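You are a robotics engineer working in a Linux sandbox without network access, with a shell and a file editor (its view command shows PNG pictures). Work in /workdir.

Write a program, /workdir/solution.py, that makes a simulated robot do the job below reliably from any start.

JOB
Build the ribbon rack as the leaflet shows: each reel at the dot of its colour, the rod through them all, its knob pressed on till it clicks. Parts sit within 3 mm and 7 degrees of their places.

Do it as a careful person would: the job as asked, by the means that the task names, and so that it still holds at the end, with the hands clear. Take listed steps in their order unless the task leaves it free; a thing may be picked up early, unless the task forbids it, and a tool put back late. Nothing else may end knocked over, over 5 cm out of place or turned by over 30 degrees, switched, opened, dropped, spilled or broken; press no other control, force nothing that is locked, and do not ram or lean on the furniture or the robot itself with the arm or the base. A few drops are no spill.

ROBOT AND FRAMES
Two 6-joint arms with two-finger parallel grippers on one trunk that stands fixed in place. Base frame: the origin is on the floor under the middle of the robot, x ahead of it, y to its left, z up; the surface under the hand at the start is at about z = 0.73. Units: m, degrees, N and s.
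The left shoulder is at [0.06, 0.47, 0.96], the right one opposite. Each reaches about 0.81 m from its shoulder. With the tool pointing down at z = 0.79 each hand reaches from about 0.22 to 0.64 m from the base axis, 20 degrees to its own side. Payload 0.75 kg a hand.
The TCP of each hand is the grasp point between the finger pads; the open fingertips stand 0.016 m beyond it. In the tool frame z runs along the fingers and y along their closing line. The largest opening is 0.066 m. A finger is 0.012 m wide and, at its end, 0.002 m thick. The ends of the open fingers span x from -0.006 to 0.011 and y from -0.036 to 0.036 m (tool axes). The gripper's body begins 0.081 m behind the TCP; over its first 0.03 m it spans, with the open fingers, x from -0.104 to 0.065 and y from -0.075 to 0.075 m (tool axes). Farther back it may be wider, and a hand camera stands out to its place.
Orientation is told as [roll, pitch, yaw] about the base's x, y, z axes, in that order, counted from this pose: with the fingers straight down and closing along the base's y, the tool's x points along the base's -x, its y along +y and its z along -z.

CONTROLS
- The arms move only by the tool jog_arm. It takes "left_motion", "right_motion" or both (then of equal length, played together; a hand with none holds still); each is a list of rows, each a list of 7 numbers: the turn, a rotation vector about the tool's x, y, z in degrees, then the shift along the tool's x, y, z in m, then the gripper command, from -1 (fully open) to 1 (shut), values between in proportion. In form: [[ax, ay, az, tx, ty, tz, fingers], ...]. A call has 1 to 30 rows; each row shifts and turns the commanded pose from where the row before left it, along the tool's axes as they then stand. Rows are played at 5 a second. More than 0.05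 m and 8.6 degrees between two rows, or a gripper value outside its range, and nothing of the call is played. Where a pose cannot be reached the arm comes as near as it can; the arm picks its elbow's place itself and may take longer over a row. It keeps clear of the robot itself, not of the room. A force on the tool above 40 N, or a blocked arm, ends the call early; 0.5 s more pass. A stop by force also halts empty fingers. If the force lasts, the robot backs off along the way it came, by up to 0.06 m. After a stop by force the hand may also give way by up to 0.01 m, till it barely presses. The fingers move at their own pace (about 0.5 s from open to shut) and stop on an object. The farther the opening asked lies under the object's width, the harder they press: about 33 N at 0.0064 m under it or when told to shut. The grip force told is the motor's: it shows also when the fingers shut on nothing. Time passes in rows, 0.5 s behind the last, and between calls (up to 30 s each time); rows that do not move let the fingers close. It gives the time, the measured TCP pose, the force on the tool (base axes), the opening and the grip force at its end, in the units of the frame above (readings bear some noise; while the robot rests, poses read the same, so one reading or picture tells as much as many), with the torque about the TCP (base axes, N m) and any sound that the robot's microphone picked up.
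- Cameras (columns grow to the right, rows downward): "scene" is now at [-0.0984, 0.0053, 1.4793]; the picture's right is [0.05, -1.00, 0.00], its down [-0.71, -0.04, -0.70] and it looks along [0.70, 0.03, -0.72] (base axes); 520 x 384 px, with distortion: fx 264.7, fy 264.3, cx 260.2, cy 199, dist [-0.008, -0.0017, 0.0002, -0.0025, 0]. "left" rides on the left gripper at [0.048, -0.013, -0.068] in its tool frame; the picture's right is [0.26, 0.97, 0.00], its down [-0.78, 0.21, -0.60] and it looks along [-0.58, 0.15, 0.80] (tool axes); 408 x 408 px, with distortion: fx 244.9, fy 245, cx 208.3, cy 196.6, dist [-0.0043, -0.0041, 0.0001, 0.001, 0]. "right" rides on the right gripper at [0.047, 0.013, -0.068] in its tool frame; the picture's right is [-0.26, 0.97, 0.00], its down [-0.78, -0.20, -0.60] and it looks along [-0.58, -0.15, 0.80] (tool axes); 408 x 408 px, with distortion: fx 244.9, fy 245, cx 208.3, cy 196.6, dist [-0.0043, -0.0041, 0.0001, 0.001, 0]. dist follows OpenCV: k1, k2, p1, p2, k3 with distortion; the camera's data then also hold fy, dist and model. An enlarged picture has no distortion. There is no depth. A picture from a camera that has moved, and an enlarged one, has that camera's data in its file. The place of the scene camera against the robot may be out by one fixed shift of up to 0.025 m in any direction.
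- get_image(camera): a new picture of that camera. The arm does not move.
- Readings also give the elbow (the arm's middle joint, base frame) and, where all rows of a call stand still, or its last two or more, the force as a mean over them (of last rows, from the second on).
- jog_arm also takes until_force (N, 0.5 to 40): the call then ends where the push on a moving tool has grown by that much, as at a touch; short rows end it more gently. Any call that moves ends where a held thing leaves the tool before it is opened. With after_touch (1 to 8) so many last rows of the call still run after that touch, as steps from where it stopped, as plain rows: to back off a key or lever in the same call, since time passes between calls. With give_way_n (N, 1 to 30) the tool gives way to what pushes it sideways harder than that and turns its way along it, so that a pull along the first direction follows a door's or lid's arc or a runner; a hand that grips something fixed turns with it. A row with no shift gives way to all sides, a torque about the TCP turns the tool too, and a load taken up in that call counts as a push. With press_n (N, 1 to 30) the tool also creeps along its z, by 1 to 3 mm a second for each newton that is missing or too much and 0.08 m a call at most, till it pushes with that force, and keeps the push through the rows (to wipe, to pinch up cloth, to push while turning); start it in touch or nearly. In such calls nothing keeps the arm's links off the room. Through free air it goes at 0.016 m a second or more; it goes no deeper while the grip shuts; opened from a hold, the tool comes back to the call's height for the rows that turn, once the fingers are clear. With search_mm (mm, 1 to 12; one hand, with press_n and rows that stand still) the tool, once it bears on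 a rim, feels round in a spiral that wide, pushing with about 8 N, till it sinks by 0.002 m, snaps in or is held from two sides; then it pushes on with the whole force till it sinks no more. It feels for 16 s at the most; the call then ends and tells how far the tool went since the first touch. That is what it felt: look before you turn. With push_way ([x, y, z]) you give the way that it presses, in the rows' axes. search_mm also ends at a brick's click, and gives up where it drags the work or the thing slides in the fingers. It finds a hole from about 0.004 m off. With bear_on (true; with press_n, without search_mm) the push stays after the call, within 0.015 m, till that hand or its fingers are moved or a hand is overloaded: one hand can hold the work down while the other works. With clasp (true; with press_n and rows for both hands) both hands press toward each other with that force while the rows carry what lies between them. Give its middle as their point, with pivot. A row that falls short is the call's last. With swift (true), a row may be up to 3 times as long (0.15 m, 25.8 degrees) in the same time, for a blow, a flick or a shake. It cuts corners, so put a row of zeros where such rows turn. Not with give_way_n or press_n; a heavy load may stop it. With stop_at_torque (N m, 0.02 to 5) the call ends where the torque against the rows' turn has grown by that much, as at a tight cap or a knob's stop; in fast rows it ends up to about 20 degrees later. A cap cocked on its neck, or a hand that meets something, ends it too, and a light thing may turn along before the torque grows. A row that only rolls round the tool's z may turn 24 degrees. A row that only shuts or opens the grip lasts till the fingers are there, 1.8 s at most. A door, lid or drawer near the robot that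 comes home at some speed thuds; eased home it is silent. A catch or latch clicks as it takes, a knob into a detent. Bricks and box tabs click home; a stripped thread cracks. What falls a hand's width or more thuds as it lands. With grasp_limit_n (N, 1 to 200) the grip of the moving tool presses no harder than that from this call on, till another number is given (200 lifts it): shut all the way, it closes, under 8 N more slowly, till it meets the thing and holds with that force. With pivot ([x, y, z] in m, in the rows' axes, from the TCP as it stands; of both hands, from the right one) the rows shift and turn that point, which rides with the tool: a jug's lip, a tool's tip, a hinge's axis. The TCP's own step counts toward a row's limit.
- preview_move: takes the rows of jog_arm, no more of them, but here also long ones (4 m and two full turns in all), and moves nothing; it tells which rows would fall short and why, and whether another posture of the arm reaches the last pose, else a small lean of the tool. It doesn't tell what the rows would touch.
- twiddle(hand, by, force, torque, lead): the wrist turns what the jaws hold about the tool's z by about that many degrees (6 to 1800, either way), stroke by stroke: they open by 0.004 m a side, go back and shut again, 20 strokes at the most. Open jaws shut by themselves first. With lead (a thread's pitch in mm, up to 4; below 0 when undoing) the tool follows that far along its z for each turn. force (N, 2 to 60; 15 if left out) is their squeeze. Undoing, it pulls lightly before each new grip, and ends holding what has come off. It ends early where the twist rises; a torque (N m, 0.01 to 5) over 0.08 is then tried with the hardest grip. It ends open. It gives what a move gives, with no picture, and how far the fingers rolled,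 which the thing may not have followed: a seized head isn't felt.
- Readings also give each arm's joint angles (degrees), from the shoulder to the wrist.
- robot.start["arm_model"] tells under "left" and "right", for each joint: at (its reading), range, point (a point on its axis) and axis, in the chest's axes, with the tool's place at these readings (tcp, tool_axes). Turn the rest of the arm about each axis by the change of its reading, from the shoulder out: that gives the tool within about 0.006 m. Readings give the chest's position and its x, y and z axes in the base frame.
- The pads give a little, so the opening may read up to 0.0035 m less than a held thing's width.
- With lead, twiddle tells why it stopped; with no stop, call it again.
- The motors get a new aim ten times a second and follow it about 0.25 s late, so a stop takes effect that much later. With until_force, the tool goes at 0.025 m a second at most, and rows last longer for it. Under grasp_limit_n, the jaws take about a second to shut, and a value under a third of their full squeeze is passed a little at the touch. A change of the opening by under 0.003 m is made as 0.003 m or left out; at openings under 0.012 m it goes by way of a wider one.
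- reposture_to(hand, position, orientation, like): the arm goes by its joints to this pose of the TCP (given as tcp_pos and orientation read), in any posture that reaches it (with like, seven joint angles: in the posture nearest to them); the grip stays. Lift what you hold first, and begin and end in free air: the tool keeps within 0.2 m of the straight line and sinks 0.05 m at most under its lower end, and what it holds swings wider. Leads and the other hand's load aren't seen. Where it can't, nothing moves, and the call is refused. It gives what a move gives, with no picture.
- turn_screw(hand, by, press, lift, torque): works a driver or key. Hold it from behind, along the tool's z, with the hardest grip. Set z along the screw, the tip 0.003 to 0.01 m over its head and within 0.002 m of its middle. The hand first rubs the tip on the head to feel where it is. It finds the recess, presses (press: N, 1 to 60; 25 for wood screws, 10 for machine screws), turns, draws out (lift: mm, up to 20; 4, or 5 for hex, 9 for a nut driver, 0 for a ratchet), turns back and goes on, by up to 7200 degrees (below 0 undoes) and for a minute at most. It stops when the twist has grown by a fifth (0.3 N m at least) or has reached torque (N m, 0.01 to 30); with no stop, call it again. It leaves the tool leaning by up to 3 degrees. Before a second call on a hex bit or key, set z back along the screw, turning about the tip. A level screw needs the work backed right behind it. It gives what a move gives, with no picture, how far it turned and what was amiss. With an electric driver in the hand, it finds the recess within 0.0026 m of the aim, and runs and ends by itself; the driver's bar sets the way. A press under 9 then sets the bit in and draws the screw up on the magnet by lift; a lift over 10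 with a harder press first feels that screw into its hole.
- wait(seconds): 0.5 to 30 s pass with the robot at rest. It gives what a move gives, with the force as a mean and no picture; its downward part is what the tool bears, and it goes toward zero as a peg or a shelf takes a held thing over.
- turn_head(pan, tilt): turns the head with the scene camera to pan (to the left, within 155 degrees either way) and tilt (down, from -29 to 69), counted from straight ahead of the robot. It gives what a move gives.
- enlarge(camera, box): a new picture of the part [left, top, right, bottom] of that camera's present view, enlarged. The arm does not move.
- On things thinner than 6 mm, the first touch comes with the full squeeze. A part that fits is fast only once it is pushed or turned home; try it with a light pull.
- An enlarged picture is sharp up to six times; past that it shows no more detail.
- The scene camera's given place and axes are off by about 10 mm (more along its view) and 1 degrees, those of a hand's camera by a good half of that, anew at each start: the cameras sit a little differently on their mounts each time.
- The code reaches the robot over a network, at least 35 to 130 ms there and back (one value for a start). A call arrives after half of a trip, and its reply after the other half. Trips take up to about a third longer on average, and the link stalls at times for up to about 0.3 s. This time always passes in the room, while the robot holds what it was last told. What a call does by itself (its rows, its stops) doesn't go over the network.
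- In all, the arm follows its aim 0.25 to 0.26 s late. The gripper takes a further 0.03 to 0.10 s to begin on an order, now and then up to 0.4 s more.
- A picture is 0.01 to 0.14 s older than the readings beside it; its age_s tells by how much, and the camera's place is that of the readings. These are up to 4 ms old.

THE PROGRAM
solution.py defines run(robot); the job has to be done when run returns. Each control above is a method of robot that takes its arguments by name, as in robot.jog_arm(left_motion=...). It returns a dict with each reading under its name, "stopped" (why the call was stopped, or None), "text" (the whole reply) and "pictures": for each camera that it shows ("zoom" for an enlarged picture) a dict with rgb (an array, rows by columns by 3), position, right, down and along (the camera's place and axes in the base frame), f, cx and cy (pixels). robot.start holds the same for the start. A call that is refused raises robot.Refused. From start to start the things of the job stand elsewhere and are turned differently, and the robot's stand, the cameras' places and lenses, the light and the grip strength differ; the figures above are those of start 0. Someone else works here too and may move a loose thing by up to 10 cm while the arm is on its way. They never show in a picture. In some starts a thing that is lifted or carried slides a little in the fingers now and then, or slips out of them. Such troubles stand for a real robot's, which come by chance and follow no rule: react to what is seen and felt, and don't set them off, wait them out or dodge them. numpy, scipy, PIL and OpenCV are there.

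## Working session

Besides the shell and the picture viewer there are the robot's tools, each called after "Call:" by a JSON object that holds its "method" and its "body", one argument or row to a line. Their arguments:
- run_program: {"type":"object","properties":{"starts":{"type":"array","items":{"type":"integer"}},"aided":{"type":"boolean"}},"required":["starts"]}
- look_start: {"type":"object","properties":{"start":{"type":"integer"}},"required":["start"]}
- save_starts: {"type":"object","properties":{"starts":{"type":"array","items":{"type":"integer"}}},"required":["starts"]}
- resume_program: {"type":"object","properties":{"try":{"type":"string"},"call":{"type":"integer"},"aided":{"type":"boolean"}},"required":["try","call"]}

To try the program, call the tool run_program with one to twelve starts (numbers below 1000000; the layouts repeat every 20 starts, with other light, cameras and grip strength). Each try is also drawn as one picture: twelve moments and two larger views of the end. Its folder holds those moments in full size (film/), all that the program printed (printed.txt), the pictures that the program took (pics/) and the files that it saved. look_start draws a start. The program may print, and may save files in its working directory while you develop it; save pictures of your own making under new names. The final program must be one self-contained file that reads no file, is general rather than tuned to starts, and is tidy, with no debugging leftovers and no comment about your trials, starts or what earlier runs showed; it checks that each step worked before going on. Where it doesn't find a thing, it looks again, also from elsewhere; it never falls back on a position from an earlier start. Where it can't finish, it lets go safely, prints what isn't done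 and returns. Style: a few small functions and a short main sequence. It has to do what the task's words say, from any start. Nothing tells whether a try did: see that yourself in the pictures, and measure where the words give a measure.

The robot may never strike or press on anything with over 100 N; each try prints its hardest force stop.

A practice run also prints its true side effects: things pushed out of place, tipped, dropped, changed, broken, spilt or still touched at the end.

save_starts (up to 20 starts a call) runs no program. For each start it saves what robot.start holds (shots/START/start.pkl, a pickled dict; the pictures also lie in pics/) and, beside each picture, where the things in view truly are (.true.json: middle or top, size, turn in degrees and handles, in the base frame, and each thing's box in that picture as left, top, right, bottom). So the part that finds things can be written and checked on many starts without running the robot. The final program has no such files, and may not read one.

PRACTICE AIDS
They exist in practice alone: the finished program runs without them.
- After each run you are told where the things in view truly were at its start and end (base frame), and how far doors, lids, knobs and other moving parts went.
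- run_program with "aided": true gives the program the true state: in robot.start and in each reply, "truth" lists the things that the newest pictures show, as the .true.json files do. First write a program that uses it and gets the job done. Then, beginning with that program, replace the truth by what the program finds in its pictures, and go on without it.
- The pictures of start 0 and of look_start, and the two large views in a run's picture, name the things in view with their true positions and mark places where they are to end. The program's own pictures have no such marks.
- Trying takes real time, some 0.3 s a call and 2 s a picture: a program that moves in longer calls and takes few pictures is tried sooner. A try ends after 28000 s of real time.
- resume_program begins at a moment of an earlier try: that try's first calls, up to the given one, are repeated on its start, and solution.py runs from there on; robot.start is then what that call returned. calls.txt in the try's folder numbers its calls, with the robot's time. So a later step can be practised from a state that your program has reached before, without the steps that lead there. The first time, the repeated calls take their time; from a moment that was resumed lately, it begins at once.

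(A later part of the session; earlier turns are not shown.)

```bash
cd /workdir && sed -n 740,1190p solution.py
```

```text
def links(side, q):
    """The frames of the six joints and of the tool; side is 1 for the left arm and -1 for the right."""
    frames = [pose((60, 470 * side, 960), (0, 0, -side * q[0]))]
    for at, axis, angle in (((0, 0, 0), Y, q[1]), (UPPER_ARM, Y, q[2]), (FOREARM * Z, -side * Z, q[3]),
                            ((0, 0, 0), Y, q[4]), ((0, 0, 0), -side * Z, q[5]), (WRIST * Z, Z, 0)):
        frames.append(frames[-1] @ pose(at, axis * angle))
    return frames


def joints_for(side, T):
    """Joint angles for one or many tool poses."""
    wrist = T[..., :3, 3] - WRIST * T[..., :3, 2] - (60, 470 * side, 960)
    upper, span = np.linalg.norm(UPPER_ARM), np.linalg.norm(wrist, axis=-1)
    bend = np.arccos(np.clip((span ** 2 - upper ** 2 - FOREARM ** 2) / (2 * upper * FOREARM), -1, 1))
    lean = np.arctan2(np.hypot(wrist[..., 0], wrist[..., 1]), wrist[..., 2])
    lean -= np.arctan2(FOREARM * np.sin(bend), upper + FOREARM * np.cos(bend))
    offset, swing = np.arctan2(UPPER_ARM[0], UPPER_ARM[2]), np.arctan2(wrist[..., 1], wrist[..., 0])
    R = Rotation.from_euler('yz', np.stack([lean + bend, swing], -1).reshape(-1, 2)).inv().as_matrix()
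    R = R.reshape(T.shape[:-2] + (3, 3)) @ T[..., :3, :3]
    roll, spin = np.arctan2(R[..., 1, 2], R[..., 0, 2]), np.arctan2(R[..., 2, 1], -R[..., 2, 0])
    pitch = np.arccos(np.clip(R[..., 2, 2], -1, 1))
    q = np.stack([-side * swing, lean - offset, bend + offset, -side * roll, pitch, -side * spin], -1)
    return np.degrees(q)


def jacobian(side, q):
    """Shift and turn of the tool, in its own frame, for a degree of each joint."""
    frames = links(side, q)
    back = inverse(frames[-1])
    columns = []
    for frame, axis in zip(frames, (-side * Z, Y, Y, -side * Z, Y, -side * Z)):
        local = back @ frame
        way = local[:3, :3] @ axis
        columns.append(np.r_[np.radians(np.cross(local[:3, 3], way)), way])
    return np.array(columns).T


def read_pose(reply, name):
    T = np.eye(4)
    T[:3, :3] = Rotation.from_euler('xyz', reply[name + '_orientation'], degrees=True).as_matrix()
    T[:3, 3] = np.array(reply[name + '_tcp_pos']) * 1000
    return T @ FINGERS_DOWN


def went_wrong(reply):
    return bool(reply['stopped']) or 'out of reach' in reply['text']


def jog(aims, **manner):
    """Plays rows of joint angles on one arm or both, and notices when a hand loses what it holds."""
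    first = next(iter(aims))
    try:
        reply = first.robot.jog_arm(**{arm.name + '_motion': arm.rows(rows) for arm, rows in aims.items()}, **manner)
    except first.robot.Refused as refusal:
        raise Stuck(f'a move was refused ({refusal})') from None
    for arm in first, first.mate:
        arm.take_reading(reply)
        if arm in aims:
            arm.aim = arm.q.copy() if went_wrong(reply) else np.array(aims[arm][-1])
    for arm in first, first.mate:
        if arm.held and (arm.opening < 2.5 or f'{arm.name} hand): the held thing left' in str(reply['stopped'])):
            lost, arm.held = arm.held, None
            raise Missing(lost)
    return reply


class Arm:
    """One arm. `hand` is where the hand truly is, from the readings and what the pictures have taught."""

    def __init__(self, robot, name, side, reading):
        self.robot, self.name, self.side = robot, name, side
        self.hand = Body('hand', palm_shape())
        self.fingers = finger_pair(FULL_OPENING, self.hand)
        self.bodies = [self.hand] + self.fingers
        self.grasp, self.held, self.way, self.mate = Body('grasp', (), self.hand), None, None, None
        self.camera = Camera(robot, name, self.hand, read_pose(reading, name))
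        self.limbs = [Body('limb', [box((-35, reach), (-35, 35), (-30, 330), 'unknown', 30)]) for reach in (95, 40)]
        self.errors = np.zeros(10)
        self.doubt = np.diag([1, 1, 1, 2, 2, 3, 20, 20, 3, 1.5]) ** 2
        self.rest, self.seen_at = np.zeros(6), np.eye(4)
        self.width, self.setbacks = FULL_OPENING, []
        self.take_reading(reading)
        self.aim = self.q.copy()

    @property
    def stand(self):
        return pose(self.errors[6:9], self.errors[9] * Z)

    def joints(self, T):
        """The readings at which the hand would truly be at T."""
        return joints_for(self.side, inverse(self.stand) @ T) - self.errors[:6]

    def tool(self, q):
        return self.stand @ links(self.side, q + self.errors[:6])[-1]

    def strain(self, T):
        """Costs for many hand poses, which grow toward the joints' limits and near poses where the hand got stuck."""
        q = self.joints(T)
        room = np.minimum(q - JOINT_LOW, JOINT_HIGH - q)
        costs = np.where(room.min(-1) > 0, (3 * np.exp(-room / (10, 10, 14, 10, 12, 10))).sum(-1), np.inf)
        for near in (inverse(setback) @ T for setback in self.setbacks):
            costs += 4 * (np.linalg.norm(near[:, :3, 3], axis=1) < 95) * (np.trace(near, axis1=1, axis2=2) > 3.8)
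        return costs

    def within_reach(self, T):
        """The pose, drawn toward the shoulder if the arm would be nearly stretched, and within the joints' limits."""
        wrist = backed(T, WRIST)[:3, 3] - carry(self.stand, (60, 470 * self.side, 960))
        T = pose(unit(wrist) * min(0, EASY_SPAN - np.linalg.norm(wrist))) @ T
        return self.tool(np.clip(self.joints(T), JOINT_LOW, JOINT_HIGH))

    def take_reading(self, reply):
        self.q = joints_for(self.side, read_pose(reply, self.name))
        self.opening = reply[self.name + '_opening'] * 1000
        for finger, s in zip(self.fingers, (-1, 1)):
            finger.local = pose(s * self.opening / 2 * Y)
        self.reckon()

    def reckon(self):
        T = self.tool(self.q)
        distance, angle = apart(self.seen_at, T)
        rest = self.rest * np.exp(-(distance / 80) ** 2 - (angle / 25) ** 2)
        self.hand.local = T @ pose(rest[:3], rest[3:])
        for limb, frame in zip(self.limbs, links(self.side, self.q + self.errors[:6])[1:3]):
            limb.local = self.stand @ frame

    def error_terms(self):
        T = self.hand.local
        back = T[:3, :3].T
        stand = np.block([[back, (back @ np.radians(np.cross(Z, T[:3, 3])))[:, None]], [np.zeros((3, 3)), back[:, 2:]]])
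        return np.c_[jacobian(self.side, self.q), stand]

    def spread(self):
        terms = self.error_terms()
        return np.sqrt(np.diag(terms @ self.doubt @ terms.T)) + (1.5, 1.5, 1.5, 0.5, 0.5, 0.5)

    def learn(self, covariance):
        """Takes the hand's pose, just fitted to a picture, into the model of the readings' errors."""
        terms = self.error_terms()
        noise = 4 * covariance + np.diag([1, 1, 1, 0.08, 0.08, 0.08])
        gain = self.doubt @ terms.T @ np.linalg.inv(terms @ self.doubt @ terms.T + noise)
        self.errors += gain @ twist(inverse(self.tool(self.q)) @ self.hand.local)
        self.doubt -= gain @ terms @ self.doubt
        self.seen_at = self.tool(self.q)
        self.rest = twist(inverse(self.seen_at) @ self.hand.local)

    def rows(self, aims):
        poses = [links(self.side, q)[-1] for q in [self.aim, *aims]]
        steps = [twist(inverse(a) @ b) for a, b in zip(poses, poses[1:])]
        return [[*map(float, np.r_[s[3:], s[:3] / 1000]), 1 - 2 * float(self.width) / FULL_OPENING] for s in steps]

    def in_steps(self, aims):
        """The aims with more between them where a step is longer than a row may be."""
        out = [self.aim]
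        for q in aims:
            before = out[-1]
            n = int(max(np.array(apart(links(self.side, before)[-1], links(self.side, q)[-1])) / (42, 7.5))) + 1
            out += [before + (q - before) * k / n for k in range(1, n + 1)]
        return out[1:]

    def play(self, aims):
        """Commands these joint angles, one row each; returns the reply."""
        aims = self.in_steps(aims)
        for first in range(0, len(aims), 30):
            part = aims[first:first + 30]
            reply = jog({self: part})
            if went_wrong(reply):
                break
        return reply

    def lead(self, path):
        """The path with each joint commanded ahead by its dead band."""
        aims, lead = [], self.aim - self.q
        for before, q in zip([self.q, *path], path):
            lead = np.clip(np.clip(lead, -DEAD_BAND, DEAD_BAND) + 6 * (q - before), -DEAD_BAND, DEAD_BAND)
            aims.append(q + lead)
        return np.array(aims)

    def follow(self, path):
        """Moves through these joint angles in free air, and learns from where the joints come to rest."""
        start, aims = self.q, self.lead(path)
        reply = self.play(aims)
        if not went_wrong(reply):
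            self.aim = self.aim - np.clip(path[-1] - self.q, -0.5, 0.5) * (np.abs(self.q - start) > 0.15) * 0.6
            self.aim = self.q + np.clip(self.aim - self.q, -3, 3)
        return reply

    def bend(self, force, point):
        """How far the joints must be commanded on to push with this force at this point."""
        back = inverse(self.hand.local)
        push, lever = back[:3, :3] @ force, carry(back, point)
        J = jacobian(self.side, self.q)
        return (np.degrees(push @ J[:3]) + np.cross(lever, push) @ J[3:]) / 1000 / STIFFNESS

    def press(self, stations, point):
        """Goes through (pose, force, rows) stations, pushing at `point` with each station's force."""
        path, bends, here, bend = [], [], self.hand.local, np.zeros(6)
        for T, force, n in stations:
            after = self.bend(force, point)
            path += [between(here, T, k / n) for k in range(1, n + 1)]
            bends += [bend + (after - bend) * k / n for k in range(1, n + 1)]
            here, bend = T, after
        return self.play(self.lead(self.joints(np.array(path)) + self.q - self.joints(self.hand.local)) + bends)

    def settle(self, T, near=0.8, tries=6):
        """Steps to T till the readings agree with it; returns the distance left."""
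        for _ in range(tries):
            if max(apart(self.hand.local, T)) < near:
                break
            self.glide(T, 6)
        return apart(self.hand.local, T)[0]

    def line(self, T, step):
        """Joint angles along the straight way to T, about `step` apart."""
        here = self.hand.local
        distance, angle = apart(here, T)
        n = int(max(distance / step, angle / min(5, step / 2))) + 2
        return self.joints(np.array([between(here, T, k / n) for k in range(1, n + 1)])) + self.q - self.joints(here)

    def glide(self, T, step=10):
        return self.follow(self.line(T, step))

    def arc(self, start, end):
        """Joint angles along the joints' own way between two postures, easing in and out."""
        distance, angle = apart(self.tool(start), self.tool(end))
        n = int(max(distance / 22, angle / 5, np.abs(end - start).max() / 6)) + 2
        return start + np.outer(0.5 - 0.5 * np.cos(np.arange(1, n + 1) * np.pi / n), end - start)

    def set_fingers(self, width):
        self.width = width
        return self.play([self.aim] * 2)


# ---------------------------------------------------------------- looking

# How far a body may have shifted and turned along its own axes since it was last seen.
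RESTING, SLIDING = [1.5, 1.5, 1.5, 1, 1, 1], [1.5, 1.5, 0, 0, 0, 0.7]
IN_HAND, STEADY = [1.5, 0.4, 1.5, 1, 2, 1], [0.5, 0.5, 0.5, 0.1, 0.1, 0.1]


class Bench:
    """The robot, the kit and what is known of where everything is."""

    def __init__(self, robot):
        self.kit = Kit()
        reading = robot.wait(seconds=0.5)
        self.left, self.right = self.arms = Arm(robot, 'left', 1, reading), Arm(robot, 'right', -1, reading)
        self.left.mate, self.right.mate = self.right, self.left
        self.head = Camera(robot, 'scene')
        self.trunk = Body('trunk', [box((-200, 165), (-560, 560), (700, 835), 'unknown', 500)])
        self.views, self.lost = [], []

    @property
    def things(self):
        return [thing for thing in self.kit.things if thing not in self.lost]

    @property
    def bodies(self):
        arms = [body for arm in self.arms for body in arm.bodies + arm.limbs]
        return [self.kit.table, self.kit.leaflet] + self.things + arms

    def surroundings(self, *but):
        return Bulk([body for body in [self.trunk, self.kit.table, self.kit.leaflet] + self.things if body not in but])

    def find_mat(self):
        """Sweeps the head's picture for the laid-out mat, from several heights; returns whether it was found."""
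        kit, view, tries = self.kit, self.head.view(), []
        bodies, laid_out = [self.trunk, kit.table] + kit.things, [kit.mat, kit.holders] + kit.parts
        free, middle = {kit.mat: [20, 20, 0, 0, 0, 3], self.head: [3, 3, 10, 1, 1, 1]}, pose((430, 0, MAT_HEIGHT))
        for height in range(-60, 61, 20):
            restore(free, (middle, raised(self.head.given, height)))
            for shifts, turns, width in ((200, 8), (8, 4), 4), ((16, 2), (3, 1), 2):
                slides = kit.mat.local @ variations(shifts, shifts, 0, 0, 0, turns)
                sweep(view, bodies, laid_out, kit.mat, slides, width)
            fit = Fit([view], bodies, free, laid_out, (7, 4, 3))
            tries.append((fit.agreement()[0], [body.local for body in free]))
        share, best = max(tries, key=lambda t: t[0])
        restore(free, best)
        return share > 0.45

    def find_base(self):
        """Sweeps a closer picture for the base; returns whether it was found."""
        base, before = self.kit.base, self.kit.base.local
        rack = [thing for thing in self.things if thing.rides_on(base)]
        view = self.head.close_view(base.world[:3, 3], 650)
        Fit([view], self.bodies, {self.head: [1, 1, 1, 0.2, 0.2, 0.2]}, [self.kit.mat, self.kit.holders], (7, 4, 3))
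        for shifts, turns, width in ((120, 5), (36, 4), 4), ((12, 1.5), (6, 1), 2.5):
            sweep(view, self.bodies, rack, base, base.local @ variations(shifts, shifts, 0, 0, 0, turns), width)
        share, total = Fit([view], self.bodies, {base: [5, 5, 0, 0, 0, 3]}, rack, (7, 4, 3)).agreement(base)
        if share < 0.65 or total < 40:
            base.local = before
        return base.local is not before

    def find_leaflet(self):
        """Sweeps for the leaflet behind the mat; unless it is found, it counts as standing right at the mat's edge."""
        leaflet, nearest = self.kit.leaflet, self.kit.leaflet.local
        view, leaflet.local = self.head.close_view(leaflet.world[:3, 3], 750), pose(55 * X) @ nearest
        for ranges, width in (((72, 6), (160, 8), (20, 2)), 4), (((12, 2), (16, 2), (3, 1)), 2.5):
            slides = leaflet.local @ variations(*ranges[:2], 0, 0, 0, ranges[2])
            sweep(view, self.bodies, [leaflet], leaflet, slides, width)
        if Fit([view], self.bodies, {leaflet: [5, 5, 0, 0, 0, 3]}, [leaflet], (7, 4, 3)).agreement()[0] < 0.4:
            leaflet.local = nearest

    def calibrate(self, arm, shots):
        """Finds how the hand's camera sits from (view, fingers) pairs; returns whether the last two bear it out."""
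        walls = [box((-900, 900), (-900, 900), (300, 310), 'white', 500),
                 box((-310, -300), (-900, 900), (-900, 900), 'white', 500)]
        backdrop, camera = [Body('backdrop', walls, arm.hand)], arm.camera
        shifted, tries = variations((18, 2), (18, 2), (18, 2), 0, 0, 0) @ camera.given, []
        for (view, fingers), width in product(shots, (9, 5)):
            camera.local = camera.given
            sweep(view, fingers + backdrop, fingers, camera, shifted, width)
            Fit([view], fingers + backdrop, {camera: [6, 6, 6, 0.5, 0.5, 0.5]}, fingers)
            score = sum(sweep(v, f + backdrop, f, camera, camera.local[None], 2) for v, f in shots)
            tries.append((score, camera.local))
        camera.local = max(tries, key=lambda t: t[0])[1]
        fits = [Fit([v], f + backdrop, {camera: [1, 1, 1, 0.2, 0.2, 0.2]}, f, (3,)) for v, f in shots[-2:]]
        return all(fit.agreement()[0] > 0.8 for fit in fits)

    def look(self, arm, free={}, closely=()):
        """Fits the hand and the free things to a new picture and to close views, given as (camera, point, width)."""
        view, spread = arm.camera.view(), arm.spread()
        if spread[3:].max() > 1.5:
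            turns = arm.camera.local @ variations(0, 0, 0, (10, 1), (10, 1), (6, 2)) @ inverse(arm.camera.local)
            sweep(view, self.bodies, self.things, arm.hand, arm.hand.local @ turns, 5)
        self.views = [view] + [camera.close_view(point, width) for camera, point, width in closely]
        carriers = {arm.hand: spread, **{camera.parent or camera: STEADY for camera, _, _ in closely}}
        Fit(self.views, self.bodies, carriers, [thing for thing in self.things if thing is not arm.held], (12, 7))
        carriers[arm.hand] = np.minimum(spread, 2)
        fit = Fit(self.views, self.bodies, {**carriers, **free}, self.things, (7, 4, 3))
        for body in free:
            fit = self.regain(fit, {**carriers, **free}, body, arm.held if body is arm.grasp else body)
        if fit.agreement()[0] > 0.5:
            arm.learn(fit.covariance[:6, :6])
            self.trunk.local = between(self.left.stand, self.right.stand, 0.5)
        else:
            arm.reckon()
        return fit

    def regain(self, fit, free, body, thing):
        """Sweeps for a thing that fits badly and may have slid, at rest or in the fingers; returns the best fit."""
        share, total = fit.agreement(thing)
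        if share > 0.45 or total < 20:
            return fit
        if body is thing:
            at = pose(carry(body.local, body.middle))
            slides = at @ variations((15, 1.5), (15, 1.5), 0, 0, 0, (12, 1.5)) @ inverse(at) @ body.local
        else:
            slides = variations((12, 1.5), 0, (12, 1.5), 0, (30, 2), 0) @ body.local
        before = [b.local for b in free]
        tries = [(max(share + 0.2, 0.5), fit, before)]
        for view in self.views:
            sweep(view, self.bodies, [thing], body, slides, 3)
            fit = Fit(self.views, self.bodies, free, self.things, (7, 4, 3))
            share, found = fit.agreement(thing)
            tries.append((share * min(1, 1.5 * found / total), fit, [b.local for b in free]))
            restore(free, before)
        _, fit, best = max(tries, key=lambda t: t[0])
        restore(free, best)
        return fit

    def check(self, arm, free, closely=()):
        """Looks, and raises Missing if the base or another of the free things is not there."""
        before = [body.local for body in free]
        fit = self.look(arm, free, closely)
        for thing in self.things:
            if thing in free and fit.denies(thing):
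                restore(free, before)
                raise Missing(thing)
        return fit


def restore(bodies, locals_):
    for body, local in zip(bodies, locals_):
        body.local = local


def sunk(poses, points):
    """How far these points, at each of these poses in the mat's frame, would lie under the mat or the table."""
    at = points @ np.swapaxes(poses[..., :3, :3], -1, -2) + poses[..., None, :3, 3]
    beside = (np.abs(at[..., :2]) > (163, 438)).any(-1)
    return np.maximum(0, (-at[..., 2] - MAT_THICKNESS * beside).max(-1))


def likely_poses(part, skin, sightings, guesses):
    """The poses of a part that the sightings bear out best, from the guesses, random hints and their turnings."""
    to_middle, back = pose(part.middle), pose(-part.middle)
    faces = poses_from(np.c_[np.zeros((24, 3)), Rotation.create_group('O').as_rotvec(degrees=True)])

    def support(poses, points):
        depth = sunk(inverse(part.parent.world) @ poses, skin[:60, :3])
        return sum(sighting.support(skin[:points], poses) for sighting in sightings) - np.maximum(depth - 4, 0) / 10

    def climb(poses):
        for scale in np.geomspace(6, 0.5, 14):
            steps = RANDOM.normal(size=(len(poses), 24, 6)) * (RANDOM.random((len(poses), 24, 6)) < 0.6)
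            steps[:, 0] = 0
            steps *= scale * np.r_[1, 1, 1, np.full(3, 130 / part.size)]
            tries = poses[:, None] @ to_middle @ poses_from(steps.reshape(-1, 6)).reshape(-1, 24, 4, 4) @ back
            scores = support(tries.reshape(-1, 4, 4), int(150 + 150 / scale)).reshape(-1, 24)
            poses = tries[np.arange(len(poses)), scores.argmax(1)]
        return poses[np.argsort(-support(poses, 2000))]

    yaws = poses_from(np.outer(RANDOM.uniform(0, 360, 4000), np.eye(6)[5]))
    leans = poses_from(np.outer(np.maximum(RANDOM.uniform(-45, 45, 4000), 0), np.eye(6)[3]))
    seeds = np.vstack([sighting.hints(skin, yaws @ leans @ faces[RANDOM.integers(24, size=4000)])
                       for sighting in sightings])
    poses = climb(np.vstack([guesses, distinct(part, seeds[np.argsort(-support(seeds, 60))[:600]], 40)]))
    for _ in range(2):
        turnings = distinct(part, poses, 2)[:, None] @ to_middle @ faces @ back
        poses = climb(distinct(part, np.vstack([poses[:12], *turnings]), 40))
    return distinct(part, climb(poses[:12]), 6)


def distinct(part, poses, most):
    """The first of these poses, leaving out those that look like an earlier one."""
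    kept = poses[:1]
    for T in poses[1:]:
        misses = (np.linalg.inv(kept) @ T)[:, None] @ part.turns
        alike = (np.trace(misses, axis1=2, axis2=3) > 3.9) & (np.linalg.norm(misses[..., :3, 3], axis=2) < 10)
        if not alike.any():
            kept = np.vstack([kept, [T]])
        if len(kept) == most:
            break
    return kept


def best_fit(bench, part, skin, sightings, poses):
    """Fits the part's edges from each of these poses and keeps the best; returns how sure that is, from 0 to 1."""
    bulk, others, tries = Bulk([part], part.world), bench.surroundings(part), []
    for T in poses:
        part.local = inverse(part.parent.world) @ T
        for reaches in (12, 7), (7, 4, 3):
            fit = Fit(bench.views, bench.bodies + [part], {part: [4, 4, 4, 10, 10, 10]}, [part], reaches)
        share, total = fit.agreement(faint=True)
        sunk_or_afloat = max(0, sunk(part.local, part.corners) - 1, bulk.gap(part.world, others, 30) - 4)
        sureness = share * total / (total + 30) - sunk_or_afloat / 10
        support = sum(sighting.support(skin, part.world[None])[0] for sighting in sightings[-6:])
        tries.append((sureness + support / 4, sureness * (support > 0.3), part.local))
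    _, sureness, part.local = max(tries, key=lambda t: t[0])
    part.local = raised(part.local, sunk(part.local, part.corners))
    return sureness


# ---------------------------------------------------------------- choosing grips and ways

Way = namedtuple('Way', 'cost arm grip turn place landing')


@cache
def hand_bulks(opening):
    """The fingers, and the palm both at a grip and drawn back from it."""
```

```bash
cd /workdir && sed -n 1190,1570p solution.py
```

```text
    """The fingers, and the palm both at a grip and drawn back from it."""
    return Bulk(finger_pair(opening)), Bulk([Body('palm', palm_shape(), local=pose(-way * Z)) for way in (0, 35)])


def stance(arm, poses, opening, others, slack=0):
    """The cost and the number of the best of these hand poses that is in reach and leaves room, less the slack."""
    fingers, palm = hand_bulks(opening)
    costs = np.where(poses[:, 2, 2] < -0.2, arm.strain(poses), np.inf) + 0.5 * np.abs(poses[:, 2, 1])
    best = np.inf, 0
    for k in np.argsort(costs):
        if costs[k] >= best[0]:
            break
        room = palm.gap(poses[k], others)
        if room > 2:
            room = min(room, 2.5 * (fingers.gap(poses[k], others, 5) + slack))
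        if room > 2 and costs[k] + 6 / room - 0.5 < best[0]:
            best = costs[k] + 6 / room - 0.5, k
    return best


def first_leg(bench, part, goal, stops, grips, spare=(), slack=0):
    """The first leg of the easiest way to the goal, by stops where the part changes hands or grips if need be."""
    others, places = bench.surroundings(part), [part, goal, *stops]
    holds = [(arm, grip, n >= len(grips))
             for arm in bench.arms if not arm.held for n, grip in enumerate([*grips, *spare])]
    stances = np.array([[stance(arm, at.world @ part.turns @ grip.pose, grip.opening, others, slack * (at is part))
                         for arm, grip, _ in holds] for at in places])
    extra = [[np.inf if is_spare and place.parent is bench.kit.base else grip.cost + 1.5 for _, grip, is_spare in holds]
             for place in places]
    extra += np.array([[0 if place is part else place.cost] for place in places])
    legs = stances[:, None, :, 0] + (stances[..., 0] + extra)[None]
    legs[:, 0] = np.inf
    to_go = np.where(np.arange(len(places)) == 1, 0, np.inf)
    for _ in range(4):
        to_go = np.minimum(to_go, (legs.min(2) + to_go).min(1))
    costs = legs[0] + to_go[:, None]
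    place, hold = np.unravel_index(costs.argmin(), costs.shape)
    (arm, grip, _), (taking, setting) = holds[hold], part.turns[stances[[0, place], hold, 1].astype(int)]
    return Way(costs.min(), arm, grip, taking, places[place], places[place].world @ setting @ grip.pose)


def on_the_spot(bench, part, grips):
    """The easiest of these grips on a part that stays where it is."""
    way = first_leg(bench, part, Place(part.parent, part.local), (), grips)
    if way.cost == np.inf:
        raise Stuck(f'no hand can get at the {part.name}')
    return way


def room_map(bench, part):
    """For each millimetre of the mat and a rim round it, the distance to the nearest other thing or edge."""
    free = np.pad(np.ones((348, 898), np.uint8), 1)
    for thing in set(bench.things) - {part, bench.kit.mat}:
        for solid in thing.solids:
            pixels = carry(thing.within(bench.kit.mat), solid.corners)[:, 1::-1] + (450, 175)
            cv2.fillConvexPoly(free, cv2.convexHull(pixels.astype(np.int32)), 0)
    return cv2.distanceTransform(free, cv2.DIST_L2, 3)


def clearings(bench, part):
    """The roomiest spot in each field of the mat where the part can rest, or a rail can tip onto its broad side."""
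    standing, lying, on_edge = ((0, 0, 0), 0, 2), ((90, 0, 0), 0, 2), ((0, 90, 0), 0, 3)
    tipping, rolling = ((0, 48, 0), 5, 2), ((0, 0, 0), 0, 8)
    postures = {'end': (standing, lying), 'divider': (standing, lying, on_edge), 'knob': (lying, rolling),
                'rail': (tipping if abs(part.world[2, 0]) > 0.7 else standing,)}
    room, cloud, places = room_map(bench, part), Bulk([part], part.world).cloud, []
    fields = [np.mgrid[x:x + 100:10, y:y + 100:10].reshape(2, -1).T for x in (-135, -35) for y in range(-395, 395, 100)]
    for tilt, height, cost in postures.get(part.name, (standing,)):
        for T in distinct(part, np.array([turned(Z, yaw) @ pose(turn=tilt) for yaw in range(0, 360, 45)]), 8):
            T = pose(-carry(T, part.middle) * (1, 1, 0) + (height - carry(T, cloud)[:, 2].min()) * Z) @ T
            for spots in fields:
                pixels = np.clip(spots[:, None] + carry(T, cloud)[:, :2] + (175, 450), 0, (349, 899)).astype(int)
                gaps = room[pixels[..., 0], pixels[..., 1]].min(1)
                best = (np.minimum(gaps, 35) - np.linalg.norm(spots, axis=1) / 8).argmax()
                if gaps[best] >= 10:
                    places.append(Place(bench.kit.mat, pose((*spots[best], 0)) @ T, cost))
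    return [place for place in places if not part.sits(place)]


def plan(bench, part, goal, stops):
    """How to take the part next and where to set it; one that lies awkwardly goes by way of the mat."""
    way = first_leg(bench, part, goal, stops, part.grips)
    for slack, bearable in (1, 14), (2.5, 99), (6, 99):
        if way.cost > bearable:
            way = first_leg(bench, part, goal, stops + clearings(bench, part), part.grips, part.spare, slack)
    if way.cost == np.inf:
        raise Stuck(f'no hand can bring the {part.name} to its place')
    return way


def clear_path(bench, arm, T):
    """Joint angles along the lowest way to T that keeps the hand and its load clear."""
    moving = arm.bodies + ([arm.held] if arm.held else [])
    hand = Bulk(moving, arm.hand.world)
    others = Bulk([body for body in bench.bodies + [bench.trunk] if body not in moving + arm.limbs])
    needed = min(hand.gap(P, others, 20) for P in (arm.hand.local, T)) * 0.8
    paths = []
    for lift in (0, 25, 50, 80, 120, 170):
        stops = [raised(arm.hand.local, lift), raised(T, lift), T] if lift else [T]
        stops = [arm.q] + [arm.joints(arm.within_reach(P)) for P in stops]
        path = np.vstack([arm.arc(a, b) for a, b in zip(stops, stops[1:])])
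        room = min(hand.gap(arm.tool(q), others, 20) for q in np.vstack([path, (path[1:] + path[:-1]) / 2]))
        paths.append((room, path))
        if room >= needed:
            break
    return max(paths, key=lambda path: path[0])[1]


# ---------------------------------------------------------------- moving the hands

def travel(bench, arm, T):
    """Moves the hand to T, or as near as it reaches."""
    T = arm.within_reach(T)
    for _ in range(3):
        if max(apart(arm.hand.local, T)) > 14:
            arm.follow(clear_path(bench, arm, T))
    if max(apart(arm.hand.local, T)) > 25:
        raise Stuck(f'the {arm.name} hand is held up')


def travel_both(bench, targets):
    """Moves each hand to its target; the one that withdraws farther to its own side goes first."""
    for arm in sorted(targets, key=lambda arm: (arm.hand.local - targets[arm])[1, 3] * arm.side):
        travel(bench, arm, targets[arm])


def beside(bench, arm, y):
    """A post for the idle hand on its own side, with its camera on the place y along the base."""
    return bench.kit.base.world @ post((-10, y + arm.side * 215, 135), -arm.side * 90, 20)


def lift(arm, height):
    arm.glide(raised(arm.hand.local, 16), 4)
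    arm.glide(arm.within_reach(raised(arm.hand.local, height - 16)), 10)


def rise(bench):
    """Takes both hands straight up till they are above everything on the mat."""
    for arm in bench.arms:
        arm.width = 0 if arm.held else max(arm.width, 20)
        if arm.hand.local[2, 3] < MAT_HEIGHT + 110:
            lift(arm, MAT_HEIGHT + 130 - arm.hand.local[2, 3])
        arm.width = 0 if arm.held else FULL_OPENING


def step_aside(bench, x=-40, y=300):
    mat = bench.kit.mat.world
    travel_both(bench, {arm: mat @ post((x, arm.side * y, 170), -arm.side * 40, 20) for arm in bench.arms})


def hand_on(part, way, short=0):
    """The hand's pose at its grip on the part, or this far short of it."""
    return backed(part.world @ way.turn @ way.grip.pose, short)


def approach(bench, part, way):
    """Brings the hand over the part, while the other hand, if empty, goes to watch the place it is meant for."""
    arm, idle, base = way.arm, way.arm.mate, bench.kit.base
    arm.width = min(way.grip.opening + 20, FULL_OPENING)
    targets = {arm: raised(hand_on(part, way, 35), 30)}
    if not idle.held:
        ys = [(inverse(base.world) @ T)[1, 3] for T in (targets[arm], way.place.world)]
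        idle.width, targets[idle] = FULL_OPENING, beside(bench, idle, max(ys, key=lambda y: y * idle.side))
    travel_both(bench, targets)
    if not idle.held:
        bench.check(idle, {base: SLIDING})
    bench.check(arm, {part: RESTING, base: SLIDING})


def straddle(bench, part, way):
    """Leads the open fingers down on both sides of the part; draws back and returns False if they don't get there."""
    arm, others = way.arm, bench.surroundings()
    widths = min(way.grip.opening + 10, FULL_OPENING), way.grip.opening
    arm.width = max(widths, key=lambda width: round(hand_bulks(width)[0].gap(hand_on(part, way), others, 4)))
    for _ in range(3):
        arm.glide(hand_on(part, way, 28), 10)
        bench.check(arm, {part: RESTING, bench.kit.base: SLIDING})
        arm.settle(hand_on(part, way, 26), 1.5)
        arm.glide(hand_on(part, way, 12), 6)
        arm.settle(hand_on(part, way, 11), 2.2, 2)
        arm.glide(hand_on(part, way), 6)
        if arm.settle(hand_on(part, way), 1.2, 3) < 3.5:
            return True
    arm.setbacks.append(hand_on(part, way))
    arm.glide(hand_on(part, way, 32), 6)
    return False


def grasp(bench, part, way):
    """Closes the hand on the part; raises Missing unless something of its width is between the fingers."""
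    approach(bench, part, way)
    if not straddle(bench, part, way):
        raise Missing(part)
    way.arm.set_fingers(0)
    way.arm.way = way
    if abs(way.arm.opening - way.grip.across) > 3.5:
        let_go(way.arm)
        raise Missing(part)


def take(bench, part, way):
    grasp(bench, part, way)
    bench.look(way.arm, {part: RESTING, bench.kit.base: SLIDING})
    way.arm.held, way.arm.grasp.local = part, np.eye(4)
    part.last_place = Place(part.parent, part.local)
    part.ride_on(way.arm.grasp)


def let_go(arm):
    arm.held = None
    arm.set_fingers(arm.way.grip.opening)
    arm.glide(backed(arm.hand.local, 32), 6)


@contextmanager
def holding(bench, thing, way):
    """Holds a thing that stays on what it rests on."""
    grasp(bench, thing, way)
    try:
        yield
    finally:
        let_go(way.arm)


# ---------------------------------------------------------------- fitting the parts

class Delivery:
    """A held part on its way to a place, which it enters from a vantage along that vantage's longest axis."""

    def __init__(self, bench, arm, place):
        self.bench, self.arm, self.place, self.part, self.base = bench, arm, place, arm.held, bench.kit.base
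        self.lower, self.vantage = LOWERING[self.part.name if place.parent is self.base else 'mat']
        self.axis = np.abs(self.vantage) == np.abs(self.vantage).max()
        self.axes = place.local[:3, :3] if place.parent is self.base else np.eye(3)
        poses = place.world @ self.part.turns @ arm.hand.within(self.part)
        cost, k = stance(arm, poses, arm.way.grip.opening, bench.surroundings(self.part))
        if cost == np.inf:
            k = np.argmin([sum(apart(T, arm.way.landing)) for T in poses])
        self.part.local = self.part.local @ inverse(self.part.turns[k])

    def hand(self, at=(0, 0, 0), offset=np.eye(4)):
        """The hand's pose that holds the part this far from its place."""
        part = self.place.parent.world @ pose(self.axes @ at) @ self.place.local @ offset
        return part @ self.arm.hand.within(self.part)

    def miss(self, point=(0, 0, 0)):
        """How far a point of the part is from its place."""
        return carry(self.part.within(self.place.parent) - self.place.local, point) @ self.axes

    def look(self, point=(0, 0, 20), *overhead):
        """Looks with the hand, with the other hand at a point of the part, and with the head at any further ones."""
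        sights = [(self.arm.mate.camera, point)] + [(self.bench.head, at) for at in overhead]
        closely = [(camera, carry(self.part.world, at), 140) for camera, at in sights]
        return self.bench.check(self.arm, {self.arm.grasp: IN_HAND, self.base: SLIDING}, closely)

    def set_down(self, depth):
        """Lowers the part onto its seat, and a little more if the joints have stuck short of it."""
        self.arm.glide(self.hand((0, 0, -depth)), 3)
        if self.miss()[2] > 1:
            self.arm.glide(self.hand((0, 0, -depth - 1)), 3)

    def seated(self, within):
        self.look()
        return self.part.sits(self.place, within, 6)

    def force(self, *along_place):
        return self.place.world[:3, :3] @ along_place

    def back_off(self):
        self.arm.glide(self.hand(self.axis * self.vantage), 5)

    def attempt(self):
        """Tries once to bring the part into its place; draws it back if that fails."""
        travel(self.bench, self.arm, self.hand(self.vantage))
        done = False
        try:
            self.look(*[(0, 0, 20)] * 2)
            done = self.lower(self)
        finally:
            if not done:
                self.back_off()
        return done


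def lower_on_mat(job):
    job.arm.glide(job.hand((0, 0, 14)), 8)
    job.look()
    job.arm.settle(job.hand((0, 0, 7)), 1.0, 3)
    job.set_down(2)
    job.look()
    return job.part.sits(job.place, 5, 5)


def lower_plate(job):
    """Dips one lower corner into the slot, draws it to the slot's corner and stands the plate up."""
    arm, s = job.arm, job.arm.side

    def at(x, y, z, lean, tip):
        corner = turned(X, -s * lean) @ turned(Y, -tip) @ pose((22, -3 * s, 0))
        return job.hand((x - 22.3, s * (3.3 - y), BASE_TOP - SLOT_FLOOR + z), corner)

    arm.glide(at(3, 1.5, 10, 7, 7), 8)
    job.look()
    arm.settle(at(3, 1.5, 2.5, 7, 7))
    stations = [((3, 1.5, -1, 7, 7), (0, 0, -2.2), 3), ((2, -0.5, -2.5, 7, 7), (0, 2.2, -2.2), 4),
                ((0, 0, -5, 3, 6), (-3, 1.5, -3), 4), ((0, 0, -6, 0, 0), (-3, 1.5, -4.5), 5),
                ((0.3, 0.3, -12, 0, 0), (0, 0, -6), 5), ((0.3, 0.3, -12, 0, 0), (0, 0, -3), 2)]
    arm.press([(at(*p), job.force(f[0], s * f[1], f[2]), n) for p, f, n in stations], job.part.world[:3, 3])
    return job.seated(2.2)


def lower_reel(job):
    """Feeds the reel down between two plates into its cradle, where it centres itself."""
    arm = job.arm
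    arm.glide(job.hand((0, 0, 50)), 8)
    job.look((0, 0, 0))
    for _ in range(3):
        arm.settle(job.hand((0, 0, 45)), 0.7)
        arm.glide(job.hand((0, 0, 34)), 4)
        if job.miss()[2] > 38 and abs(job.miss()[1]) < 1.5:
            arm.glide(job.hand((0, 0, 34)), 4)
        if job.miss()[2] < 38:
            arm.glide(job.hand((0, 0, 12)), 5)
            job.look((0, 0, 0))
            job.set_down(0.5)
            break
    return job.seated(3.5)


def lower_rail(job):
    """Lowers the rail onto its pins, and rubs it about on their tips if they miss the holes."""
    arm, (near, far) = job.arm, np.outer((102, -102), job.arm.side * Y)
    arm.glide(job.hand((0, 0, 22)), 8)
    job.look(far, near, far)
    arm.settle(job.hand((0, 0, 15)), 0.7)
    job.look(far, near, far)
    arm.settle(job.hand((0, 0, 14)), 0.7, 3)
    arm.glide(job.hand((0, 0, 5)), 3)
    for stroke in ((0, 4), (0, -4)), ((2.5, -3), (2.5, 3)), ((-2.5, 3), (-2.5, -3)):
        if job.miss()[2] > 7.5:
            stations = [job.hand((x, y, 7)) for x, y in stroke] + [job.hand((0, 0, 5))]
            arm.press([(T, job.force(0, 0, -1), 3) for T in stations], job.part.world[:3, 3])
    if job.miss()[2] < 8.5:
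        job.set_down(1)
    job.look(far, near, far)
    return (np.abs([job.miss(near), job.miss(far)]) < (4.5, 4.5, 8)).all()


def line_up_rod(job, y):
    """Steps the rod about, short of the rack, till the pictures show its tip in line with the holes."""
    def in_line():
        return np.linalg.norm((job.miss(ROD_TIP * Y) - (0, y, 1)) / (1, 2.5, 1)) < 1.3

    job.arm.glide(job.hand((0, y - 6, 1)), 5)
    for _ in range(8):
        job.look(90 * Y, 90 * Y)
        if in_line():
            return True
        for _ in range(6):
            if not in_line():
                job.arm.glide(job.hand((0, y, 1)), 6)
    return False


def thread_rod(job):
    """Leads the tip through one plate after the other in short steps, and gives up as soon as it is held back."""
    bench, watcher, s, touch = job.bench, job.arm.mate, job.arm.side, slot_y(0) - 2 - ROD_TIP
    travel(bench, watcher, job.base.world @ post((15, 10 * s, 170), 90 * s, 5))
    bench.look(watcher)
    if not line_up_rod(job, touch - 4):
        return False
    for k, y in enumerate(np.linspace(touch + 9, 1, 19)):
        if k == 4:
            travel(bench, watcher, beside(bench, watcher, 30 * s))
            bench.look(watcher)
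        job.arm.glide(job.hand((0, y, 1)), 3)
        if k % 3 == 0:
            job.look(*[(90 - 8 * k) * Y] * 2)
        if job.miss()[1] < y - (4.5 if k else 3):
            return False
    return True
```

```bash
cd /workdir && sed -n 1570,1905p solution.py
```

```text
    return True


def squeeze(arm, force, point):
    """Pushes briefly with this force, against the other hand; returns whether something was heard to snap home."""
    rests = {a: a.aim for a in (arm, arm.mate)}
    bends = {arm: arm.bend(force, point), arm.mate: arm.mate.bend(-force, point)}
    replies = [jog({a: rests[a] + np.outer((0.25, 0.5, 0.75, 1, 1), bends[a]) for a in rests}, swift=True),
               jog({a: np.linspace(a.aim, rests[a], 6)[1:] for a in rests})]
    return any(sound in str(reply.get('heard')) for reply in replies for sound in ('snap', 'click'))


def slip_on_knob(job):
    """Slips the knob over the rod's tip as far as it goes lightly, while the other hand holds the rod's head."""
    arm, backer, knob, rod, mouth = job.arm, job.arm.mate, job.part, job.bench.kit.rod, (0, -10, 0)

    def along(body):
        return body.within(rod)[1, 3]

    with holding(job.bench, rod, on_the_spot(job.bench, rod, BACKING_GRIPS)):
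        pinched = along(backer.hand)
        backer.press([(backer.hand.local, job.force(0, 4, 0), 5)], backer.hand.local[:3, 3])
        backer.glide(backer.hand.local)
        home = along(backer.hand)
        if home > pinched + 5.5:
            return False
        arm.glide(job.hand((0, 24, 0)), 8)
        job.look(mouth, mouth)
        arm.settle(job.hand((0, 19, 0.7)), 1.0, 12)
        arm.glide(job.hand((-2 * arm.side, 1, 1.5)), 2)
        job.look(mouth, mouth)
        if along(knob) + home - along(backer.hand) > ROD_TIP + 4:
            arm.glide(job.hand((0, 24, 0)), 4)
            return False
        knob.clicked = squeeze(arm, job.force(0, -14, 0), knob.world[:3, 3])
    return True


def press_home(bench):
    """Sets shut fingertips on the rod's head and on the knob and presses them together, ever harder till it clicks."""
    base, rod, knob = bench.kit.base, bench.kit.rod, bench.kit.knob
    ways = {rod: on_the_spot(bench, rod, HEAD_PUSHES), knob: on_the_spot(bench, knob, KNOB_PUSHES)}
    travel_both(bench, {way.arm: hand_on(part, way, 30) for part, way in ways.items()})
    for push in 20, 27, 33, 38, 43, 48:
        for part, way in ways.items():
            bench.check(way.arm, {base: SLIDING, knob: RESTING}, [(bench.head, knob.world[:3, 3], 140)])
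            way.arm.set_fingers(0)
            way.arm.settle(hand_on(part, way, 6))
            way.arm.glide(hand_on(part, way), 2)
        knob.clicked = squeeze(ways[knob].arm, -push * rod.world[:3, 1], knob.world[:3, 3])
        for part, way in ways.items():
            way.arm.glide(hand_on(part, way, 30), 6)
            way.arm.set_fingers(40)
        if knob.clicked:
            return
    raise Stuck('the knob would not click')


LOWERING = {'end': (lower_plate, (0, 0, 70)), 'divider': (lower_plate, (0, 0, 70)), 'reel': (lower_reel, (0, 0, 68)),
            'rail': (lower_rail, (0, 0, 55)), 'rod': (thread_rod, (0, -262, 15)), 'knob': (slip_on_knob, (0, 40, 20)),
            'mat': (lower_on_mat, (0, 0, 45))}


def put(bench, arm, place):
    """Carries the held part to the place, lets go of it once it sits there and sees that it stays."""
    job = Delivery(bench, arm, place)
    if np.abs(job.miss()[~job.axis]).max() < 4 and job.part.sits(place, np.inf, 10):
        job.back_off()
    else:
        lift(arm, 45)
    if not any(job.attempt() for _ in range(4)):
        raise Stuck(f'the {job.part.name} would not go into its place')
    job.part.ride_on(place.parent)
    let_go(arm)
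    bench.check(arm, {job.part: RESTING, job.base: SLIDING}, [(arm.mate.camera, job.part.world[:3, 3], 140)])


def set_aside(bench, arm):
    """Puts the held part down on the free place of the mat that the hand reaches best, or else where it was."""
    part, others = arm.held, bench.surroundings(arm.held)
    places = clearings(bench, part)
    costs = [stance(arm, place.world @ part.turns @ arm.hand.within(part), arm.way.grip.opening, others)[0]
             + place.cost + apart(place.world, part.world)[0] / 200 for place in places]
    place = places[np.argmin(costs)] if min(costs, default=np.inf) < np.inf else part.last_place
    y = place.within(bench.kit.base)[1, 3]
    travel(bench, arm.mate, beside(bench, arm.mate, max(0, y, key=lambda y: y * arm.mate.side)))
    put(bench, arm, place)


def leave(bench, arm):
    """Lowers the held part straight onto whatever is under it and lets go."""
    load, others, T = Bulk(arm.bodies + [arm.held], arm.hand.local), bench.surroundings(arm.held), arm.hand.local
    while load.gap(T, others) > 1 and T[2, 3] > MAT_HEIGHT:
        T = raised(T, -2)
    arm.glide(T, 4)
    let_go(arm)


def draw_base(bench):
    """Draws the base by one of its wedges to where both hands reach all of it well."""
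    base = bench.kit.base
    for leeway in (1.3, 1, 1, 1):
        x, y, _, _, _, yaw = twist(base.local)
        if (np.abs([x - 56, y, yaw]) < leeway * np.array([14, 25, 6])).all():
            return
        goal = Place(bench.kit.mat, pose((54, np.clip(y, -12, 12), 0)))
        dx, dy, _, _, _, turn = twist(goal.within(base))
        drag = 6 * unit(np.array([dx, dy, np.radians(turn) * 75])) * (1, 1, 75)
        grips = [grip((-19, y, 36.5), 0, 0, t, (22, 32), abs(drag[2] + 19 * drag[1] + y * drag[0]) / 60)
                 for y in slot_y(np.arange(6) + 0.5) for t in (20, 30, 40, 48)]
        way = first_leg(bench, base, goal, (), grips)
        if way.cost == np.inf:
            return
        with holding(bench, base, way):
            force = base.world[:3, :3] @ np.r_[drag[:2], 0]
            start, end = way.arm.hand.local, goal.world @ way.arm.hand.within(base)
            way.arm.press([(start, force, 3), (end, force, 18), (end, 0 * force, 3)], start[:3, 3])
            base.local = goal.local
        locate_base(bench)


# ---------------------------------------------------------------- finding what has gone astray

def locate_base(bench):
    for x, y in ((-40, 300), (-100, 380), (30, 400)):
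        step_aside(bench, x, y)
        if bench.find_base():
            return
    raise Stuck('the base was not found')


def locate_part(bench, part):
    """Looks for a part with all three cameras, from one side after the other, till they agree on its pose."""
    part.ride_on(bench.kit.mat)
    skin, sightings, poses = part.skin(), [], part.world[None]
    point = np.r_[carry(part.world, part.middle)[:2], MAT_HEIGHT + 20]
    rounds = (0, (170, 170), 0.6), (20, (70, 230), 0.55), (-20, (230, 70), 0.5), (0, (170, 170), 0.3)
    cameras = bench.head, bench.left.camera, bench.right.camera
    for swing, distances, enough in rounds:
        spot = np.clip(point, (270, -400, 0), (560, 400, MAT_HEIGHT + 60))
        headings = [np.degrees(np.arctan2(spot[1] - 470 * arm.side, spot[0] - 60)) + swing for arm in bench.arms]
        travel_both(bench, {arm: pose(spot, heading * Z) @ post((-distance, 0, 140), 0, 10)
                            for arm, heading, distance in zip(bench.arms, headings, distances)})
        bench.look(bench.right)
        for width in (1000, part.size + 90):
            bench.look(bench.left, {}, [(camera, point, width) for camera in cameras])
            sightings = sightings[-9:] + [Sighting(view, bench.bodies) for view in bench.views[1:]]
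            poses = likely_poses(part, skin, sightings, poses)
            point = carry(poses[0], part.middle)
        if best_fit(bench, part, skin, sightings, poses) > enough:
            if (np.abs(carry(part.within(bench.kit.base), part.middle)[:2]) < (62, 125)).all():
                part.ride_on(bench.kit.base)
            return
    raise Stuck(f'the {part.name} was not found')


def recover(bench):
    """Finds all that is lost. A part that is still held is put down and then sought anew."""
    if bench.lost:
        rise(bench)
    if bench.kit.base in bench.lost:
        bench.lost.remove(bench.kit.base)
        locate_base(bench)
    for part in list(bench.lost):
        locate_part(bench, part)
        bench.lost.remove(part)
    for arm in bench.arms:
        if part := arm.held:
            set_aside(bench, arm)
            raise Missing(part)


# ---------------------------------------------------------------- the job

Step = namedtuple('Step', 'part goal stops')


def calibrate(bench, arm):
    """Shows the hand's camera the fingers, at two openings and before various things, till its mount is known."""
    shots = []
    for heading, tilt in (0, 35), (-30, 20), (10, 55), (-60, 35):
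        travel(bench, arm, bench.kit.mat.world @ post((-20, arm.side * 200, 170), arm.side * heading, tilt))
        for width in 28, FULL_OPENING:
            arm.set_fingers(width)
            shots.append((arm.camera.view(), finger_pair(arm.opening, arm.hand)))
        if bench.calibrate(arm, shots):
            return


def survey(bench):
    """Finds the mat, the base and the leaflet, and learns how the cameras sit and how the arms' readings err."""
    if not bench.find_mat():
        travel_both(bench, {arm: post((330, arm.side * 480, 1020), 0, 10) for arm in bench.arms})
        if not bench.find_mat():
            raise Stuck('the mat was not found')
    bench.find_base()
    for arm in bench.arms:
        calibrate(bench, arm)
        for (x, y, z), heading, tilt in ((-20, 200, 170), 0, 10), ((40, 330, 160), -90, 20), ((-40, 300, 170), -40, 20):
            travel(bench, arm, bench.kit.mat.world @ post((x, arm.side * y, z), arm.side * heading, tilt))
            bench.look(arm)
    locate_base(bench)
    bench.find_leaflet()


def colour_costs(bench, spots, middle):
    """For each spot, which is a list of solids, how unlike each paint it looks."""
    costs, seen = np.zeros((len(spots), len(PAINTS))), np.zeros(len(spots))
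    for x, y, heading in ((-110, 0, 0), (-70, 50, -30), (-70, -50, 30), (-140, 30, 0), (-30, 90, -60)):
        travel(bench, bench.left, post(middle + (x, y, 150), heading, 10))
        bench.look(bench.left, {bench.kit.base: SLIDING}, [(bench.head, middle, 300)])
        for sighting in (Sighting(view, bench.bodies) for view in bench.views):
            for k, spot in enumerate(spots):
                shows = binary_erosion(np.isin(sighting.solid, [id(solid) for solid in spot]))
                costs[k] += np.minimum(sighting.unlike[shows], 0.7).sum(0)
                seen[k] += shows.sum()
        if seen.min() > 8:
            break
    if (seen <= 8).sum() > len(spots) // 6:
        raise Stuck('the colours could not be seen')
    return costs / np.maximum(seen, 8)[:, None]


def share_colours(costs):
    return [COLOURS[k] for k in linear_sum_assignment(costs[:, COLOURS])[1]]


def match_reels(bench):
    """Returns the reels in the order of the dots that have their colours, and whether the base is turned round."""
    kit = bench.kit
    ribbons = [[solid for solid in reel.solids if solid.paint == DOT] for reel in kit.reels]
    colours = share_colours(colour_costs(bench, ribbons, np.mean([reel.world[:3, 3] for reel in kit.reels], 0)))
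    for ribbon, colour in zip(ribbons, colours):
        for solid in ribbon:
            solid.paint = colour
    dots = [solid for solid in kit.base.solids if solid.paint == DOT]
    costs = colour_costs(bench, [[dot] for dot in dots], carry(kit.base.world, BASE_TOP * Z))
    row = (costs[:, WOOD] - costs[:, COLOURS].min(1)).reshape(6, 2).sum(0).argmax()
    for dot, blank, colour in zip(dots[row::2], dots[1 - row::2], share_colours(costs[row::2])):
        dot.paint, blank.paint = colour, WOOD
    return [kit.reels[colours.index(dot.paint)] for dot in dots[row::2]], row == 1


def leaflet_steps(kit, reels, turned_round):
    """The leaflet's steps in two stages; the second one locks in the parts of the first."""
    slots = [kit.on_base(0, slot_y(k), SLOT_FLOOR) for k in (6, 0, 5, 4, 3, 2, 1)]
    bays = [kit.on_base(0, slot_y(k + 0.5), AXLE) for k in range(6)]
    standing = [Step(plate, slot, slots) for plate, slot in zip(kit.ends + kit.dividers, slots)]
    standing += [Step(reel, bay, bays) for reel, bay in zip(reels, bays)]
    rests = [Place(kit.mat, kit.rod.local @ turned(Z, turn)) for turn in (0, 180)]
    rod = Step(kit.rod, kit.on_base(0, -1, AXLE - 1, 180 * turned_round), rests)
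    knob = Step(kit.knob, kit.on_base(0, 116, AXLE - 1, 180 * turned_round), [])
    return standing + [rod], [knob] + [Step(rail, kit.on_base(x, 0, 48), []) for rail, x in zip(kit.rails, (50, -50))]


def open_steps(steps):
    return [step for step in steps if not getattr(step.part, 'clicked', step.part.sits(step.goal))]


def advance(bench, step):
    """Brings a part one leg nearer to its goal."""
    if step.part is bench.kit.knob and step.part.sits(step.goal, 9, 15):
        return press_home(bench)
    others = [part for part in bench.kit.parts if part is not step.part]
    stops = [stop for stop in step.stops if not any(part.sits(stop, 8, 180) for part in others)]
    way = plan(bench, step.part, step.goal, stops)
    take(bench, step.part, way)
    put(bench, way.arm, way.place)
    if way.place is step.goal:
        for arm in bench.arms:
            arm.setbacks.clear()


def inspect(bench, parts):
    """Looks over the rack from both sides and from above; raises Missing for a part that is not in it."""
    base, before = bench.kit.base, [part.local for part in parts]
    rise(bench)
    travel_both(bench, {arm: base.world @ post((-110, arm.side * 190, 150), -arm.side * 60, 15) for arm in bench.arms})
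    bench.check(bench.right, {base: SLIDING})
    closely = [(camera, carry(base.world, (0, 0, AXLE)), 300) for camera in (bench.head, bench.right.camera)]
    bench.check(bench.left, {base: SLIDING, **dict.fromkeys(parts, RESTING)}, closely)
    restore(parts, before)


def work(bench, steps):
    """Works at the first open step till none is left, and makes good what goes wrong on the way."""
    parts, effort, trouble = [step.part for step in steps], Counter(), None
    while max(effort.values(), default=0) < 24:
        part = next((step.part for step in open_steps(steps)), None)
        effort[part] += 1
        try:
            recover(bench)
            if not (left := open_steps(steps)):
                return inspect(bench, parts)
            if left[0].part is bench.kit.rod:
                inspect(bench, parts[:-1])
            draw_base(bench)
            advance(bench, left[0])
        except Missing as missing:
            bench.lost.append(missing.thing if missing.thing in parts else bench.kit.base)
            trouble = f'the {missing} keeps going astray'
        except Stuck as stuck:
            effort[part] += 5
            trouble = stuck
        else:
            continue
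        if effort[part] > 5:
            for arm in bench.arms:
                arm.setbacks.append(arm.hand.local)
    raise Stuck(trouble)


def withdraw(bench):
    """Puts down whatever is still held and takes the hands clear."""
    for put_down, arm in product((set_aside, leave), bench.arms):
        with suppress(Stuck, Missing):
            if arm.held:
                put_down(bench, arm)
    with suppress(Stuck, Missing):
        rise(bench)
        step_aside(bench)


def run(robot):
    bench, stages = Bench(robot), []
    try:
        survey(bench)
        stages = leaflet_steps(bench.kit, *match_reels(bench))
        for steps in stages:
            work(bench, steps)
    except Stuck as trouble:
        left = Counter(step.part.name for steps in stages for step in open_steps(steps))
        undone = ', '.join(f'{n} x {name}' for name, n in left.items()) or 'not known'
        print(f'Stopped: {trouble}. Not in place: {undone}.')
    finally:
        withdraw(bench)
```

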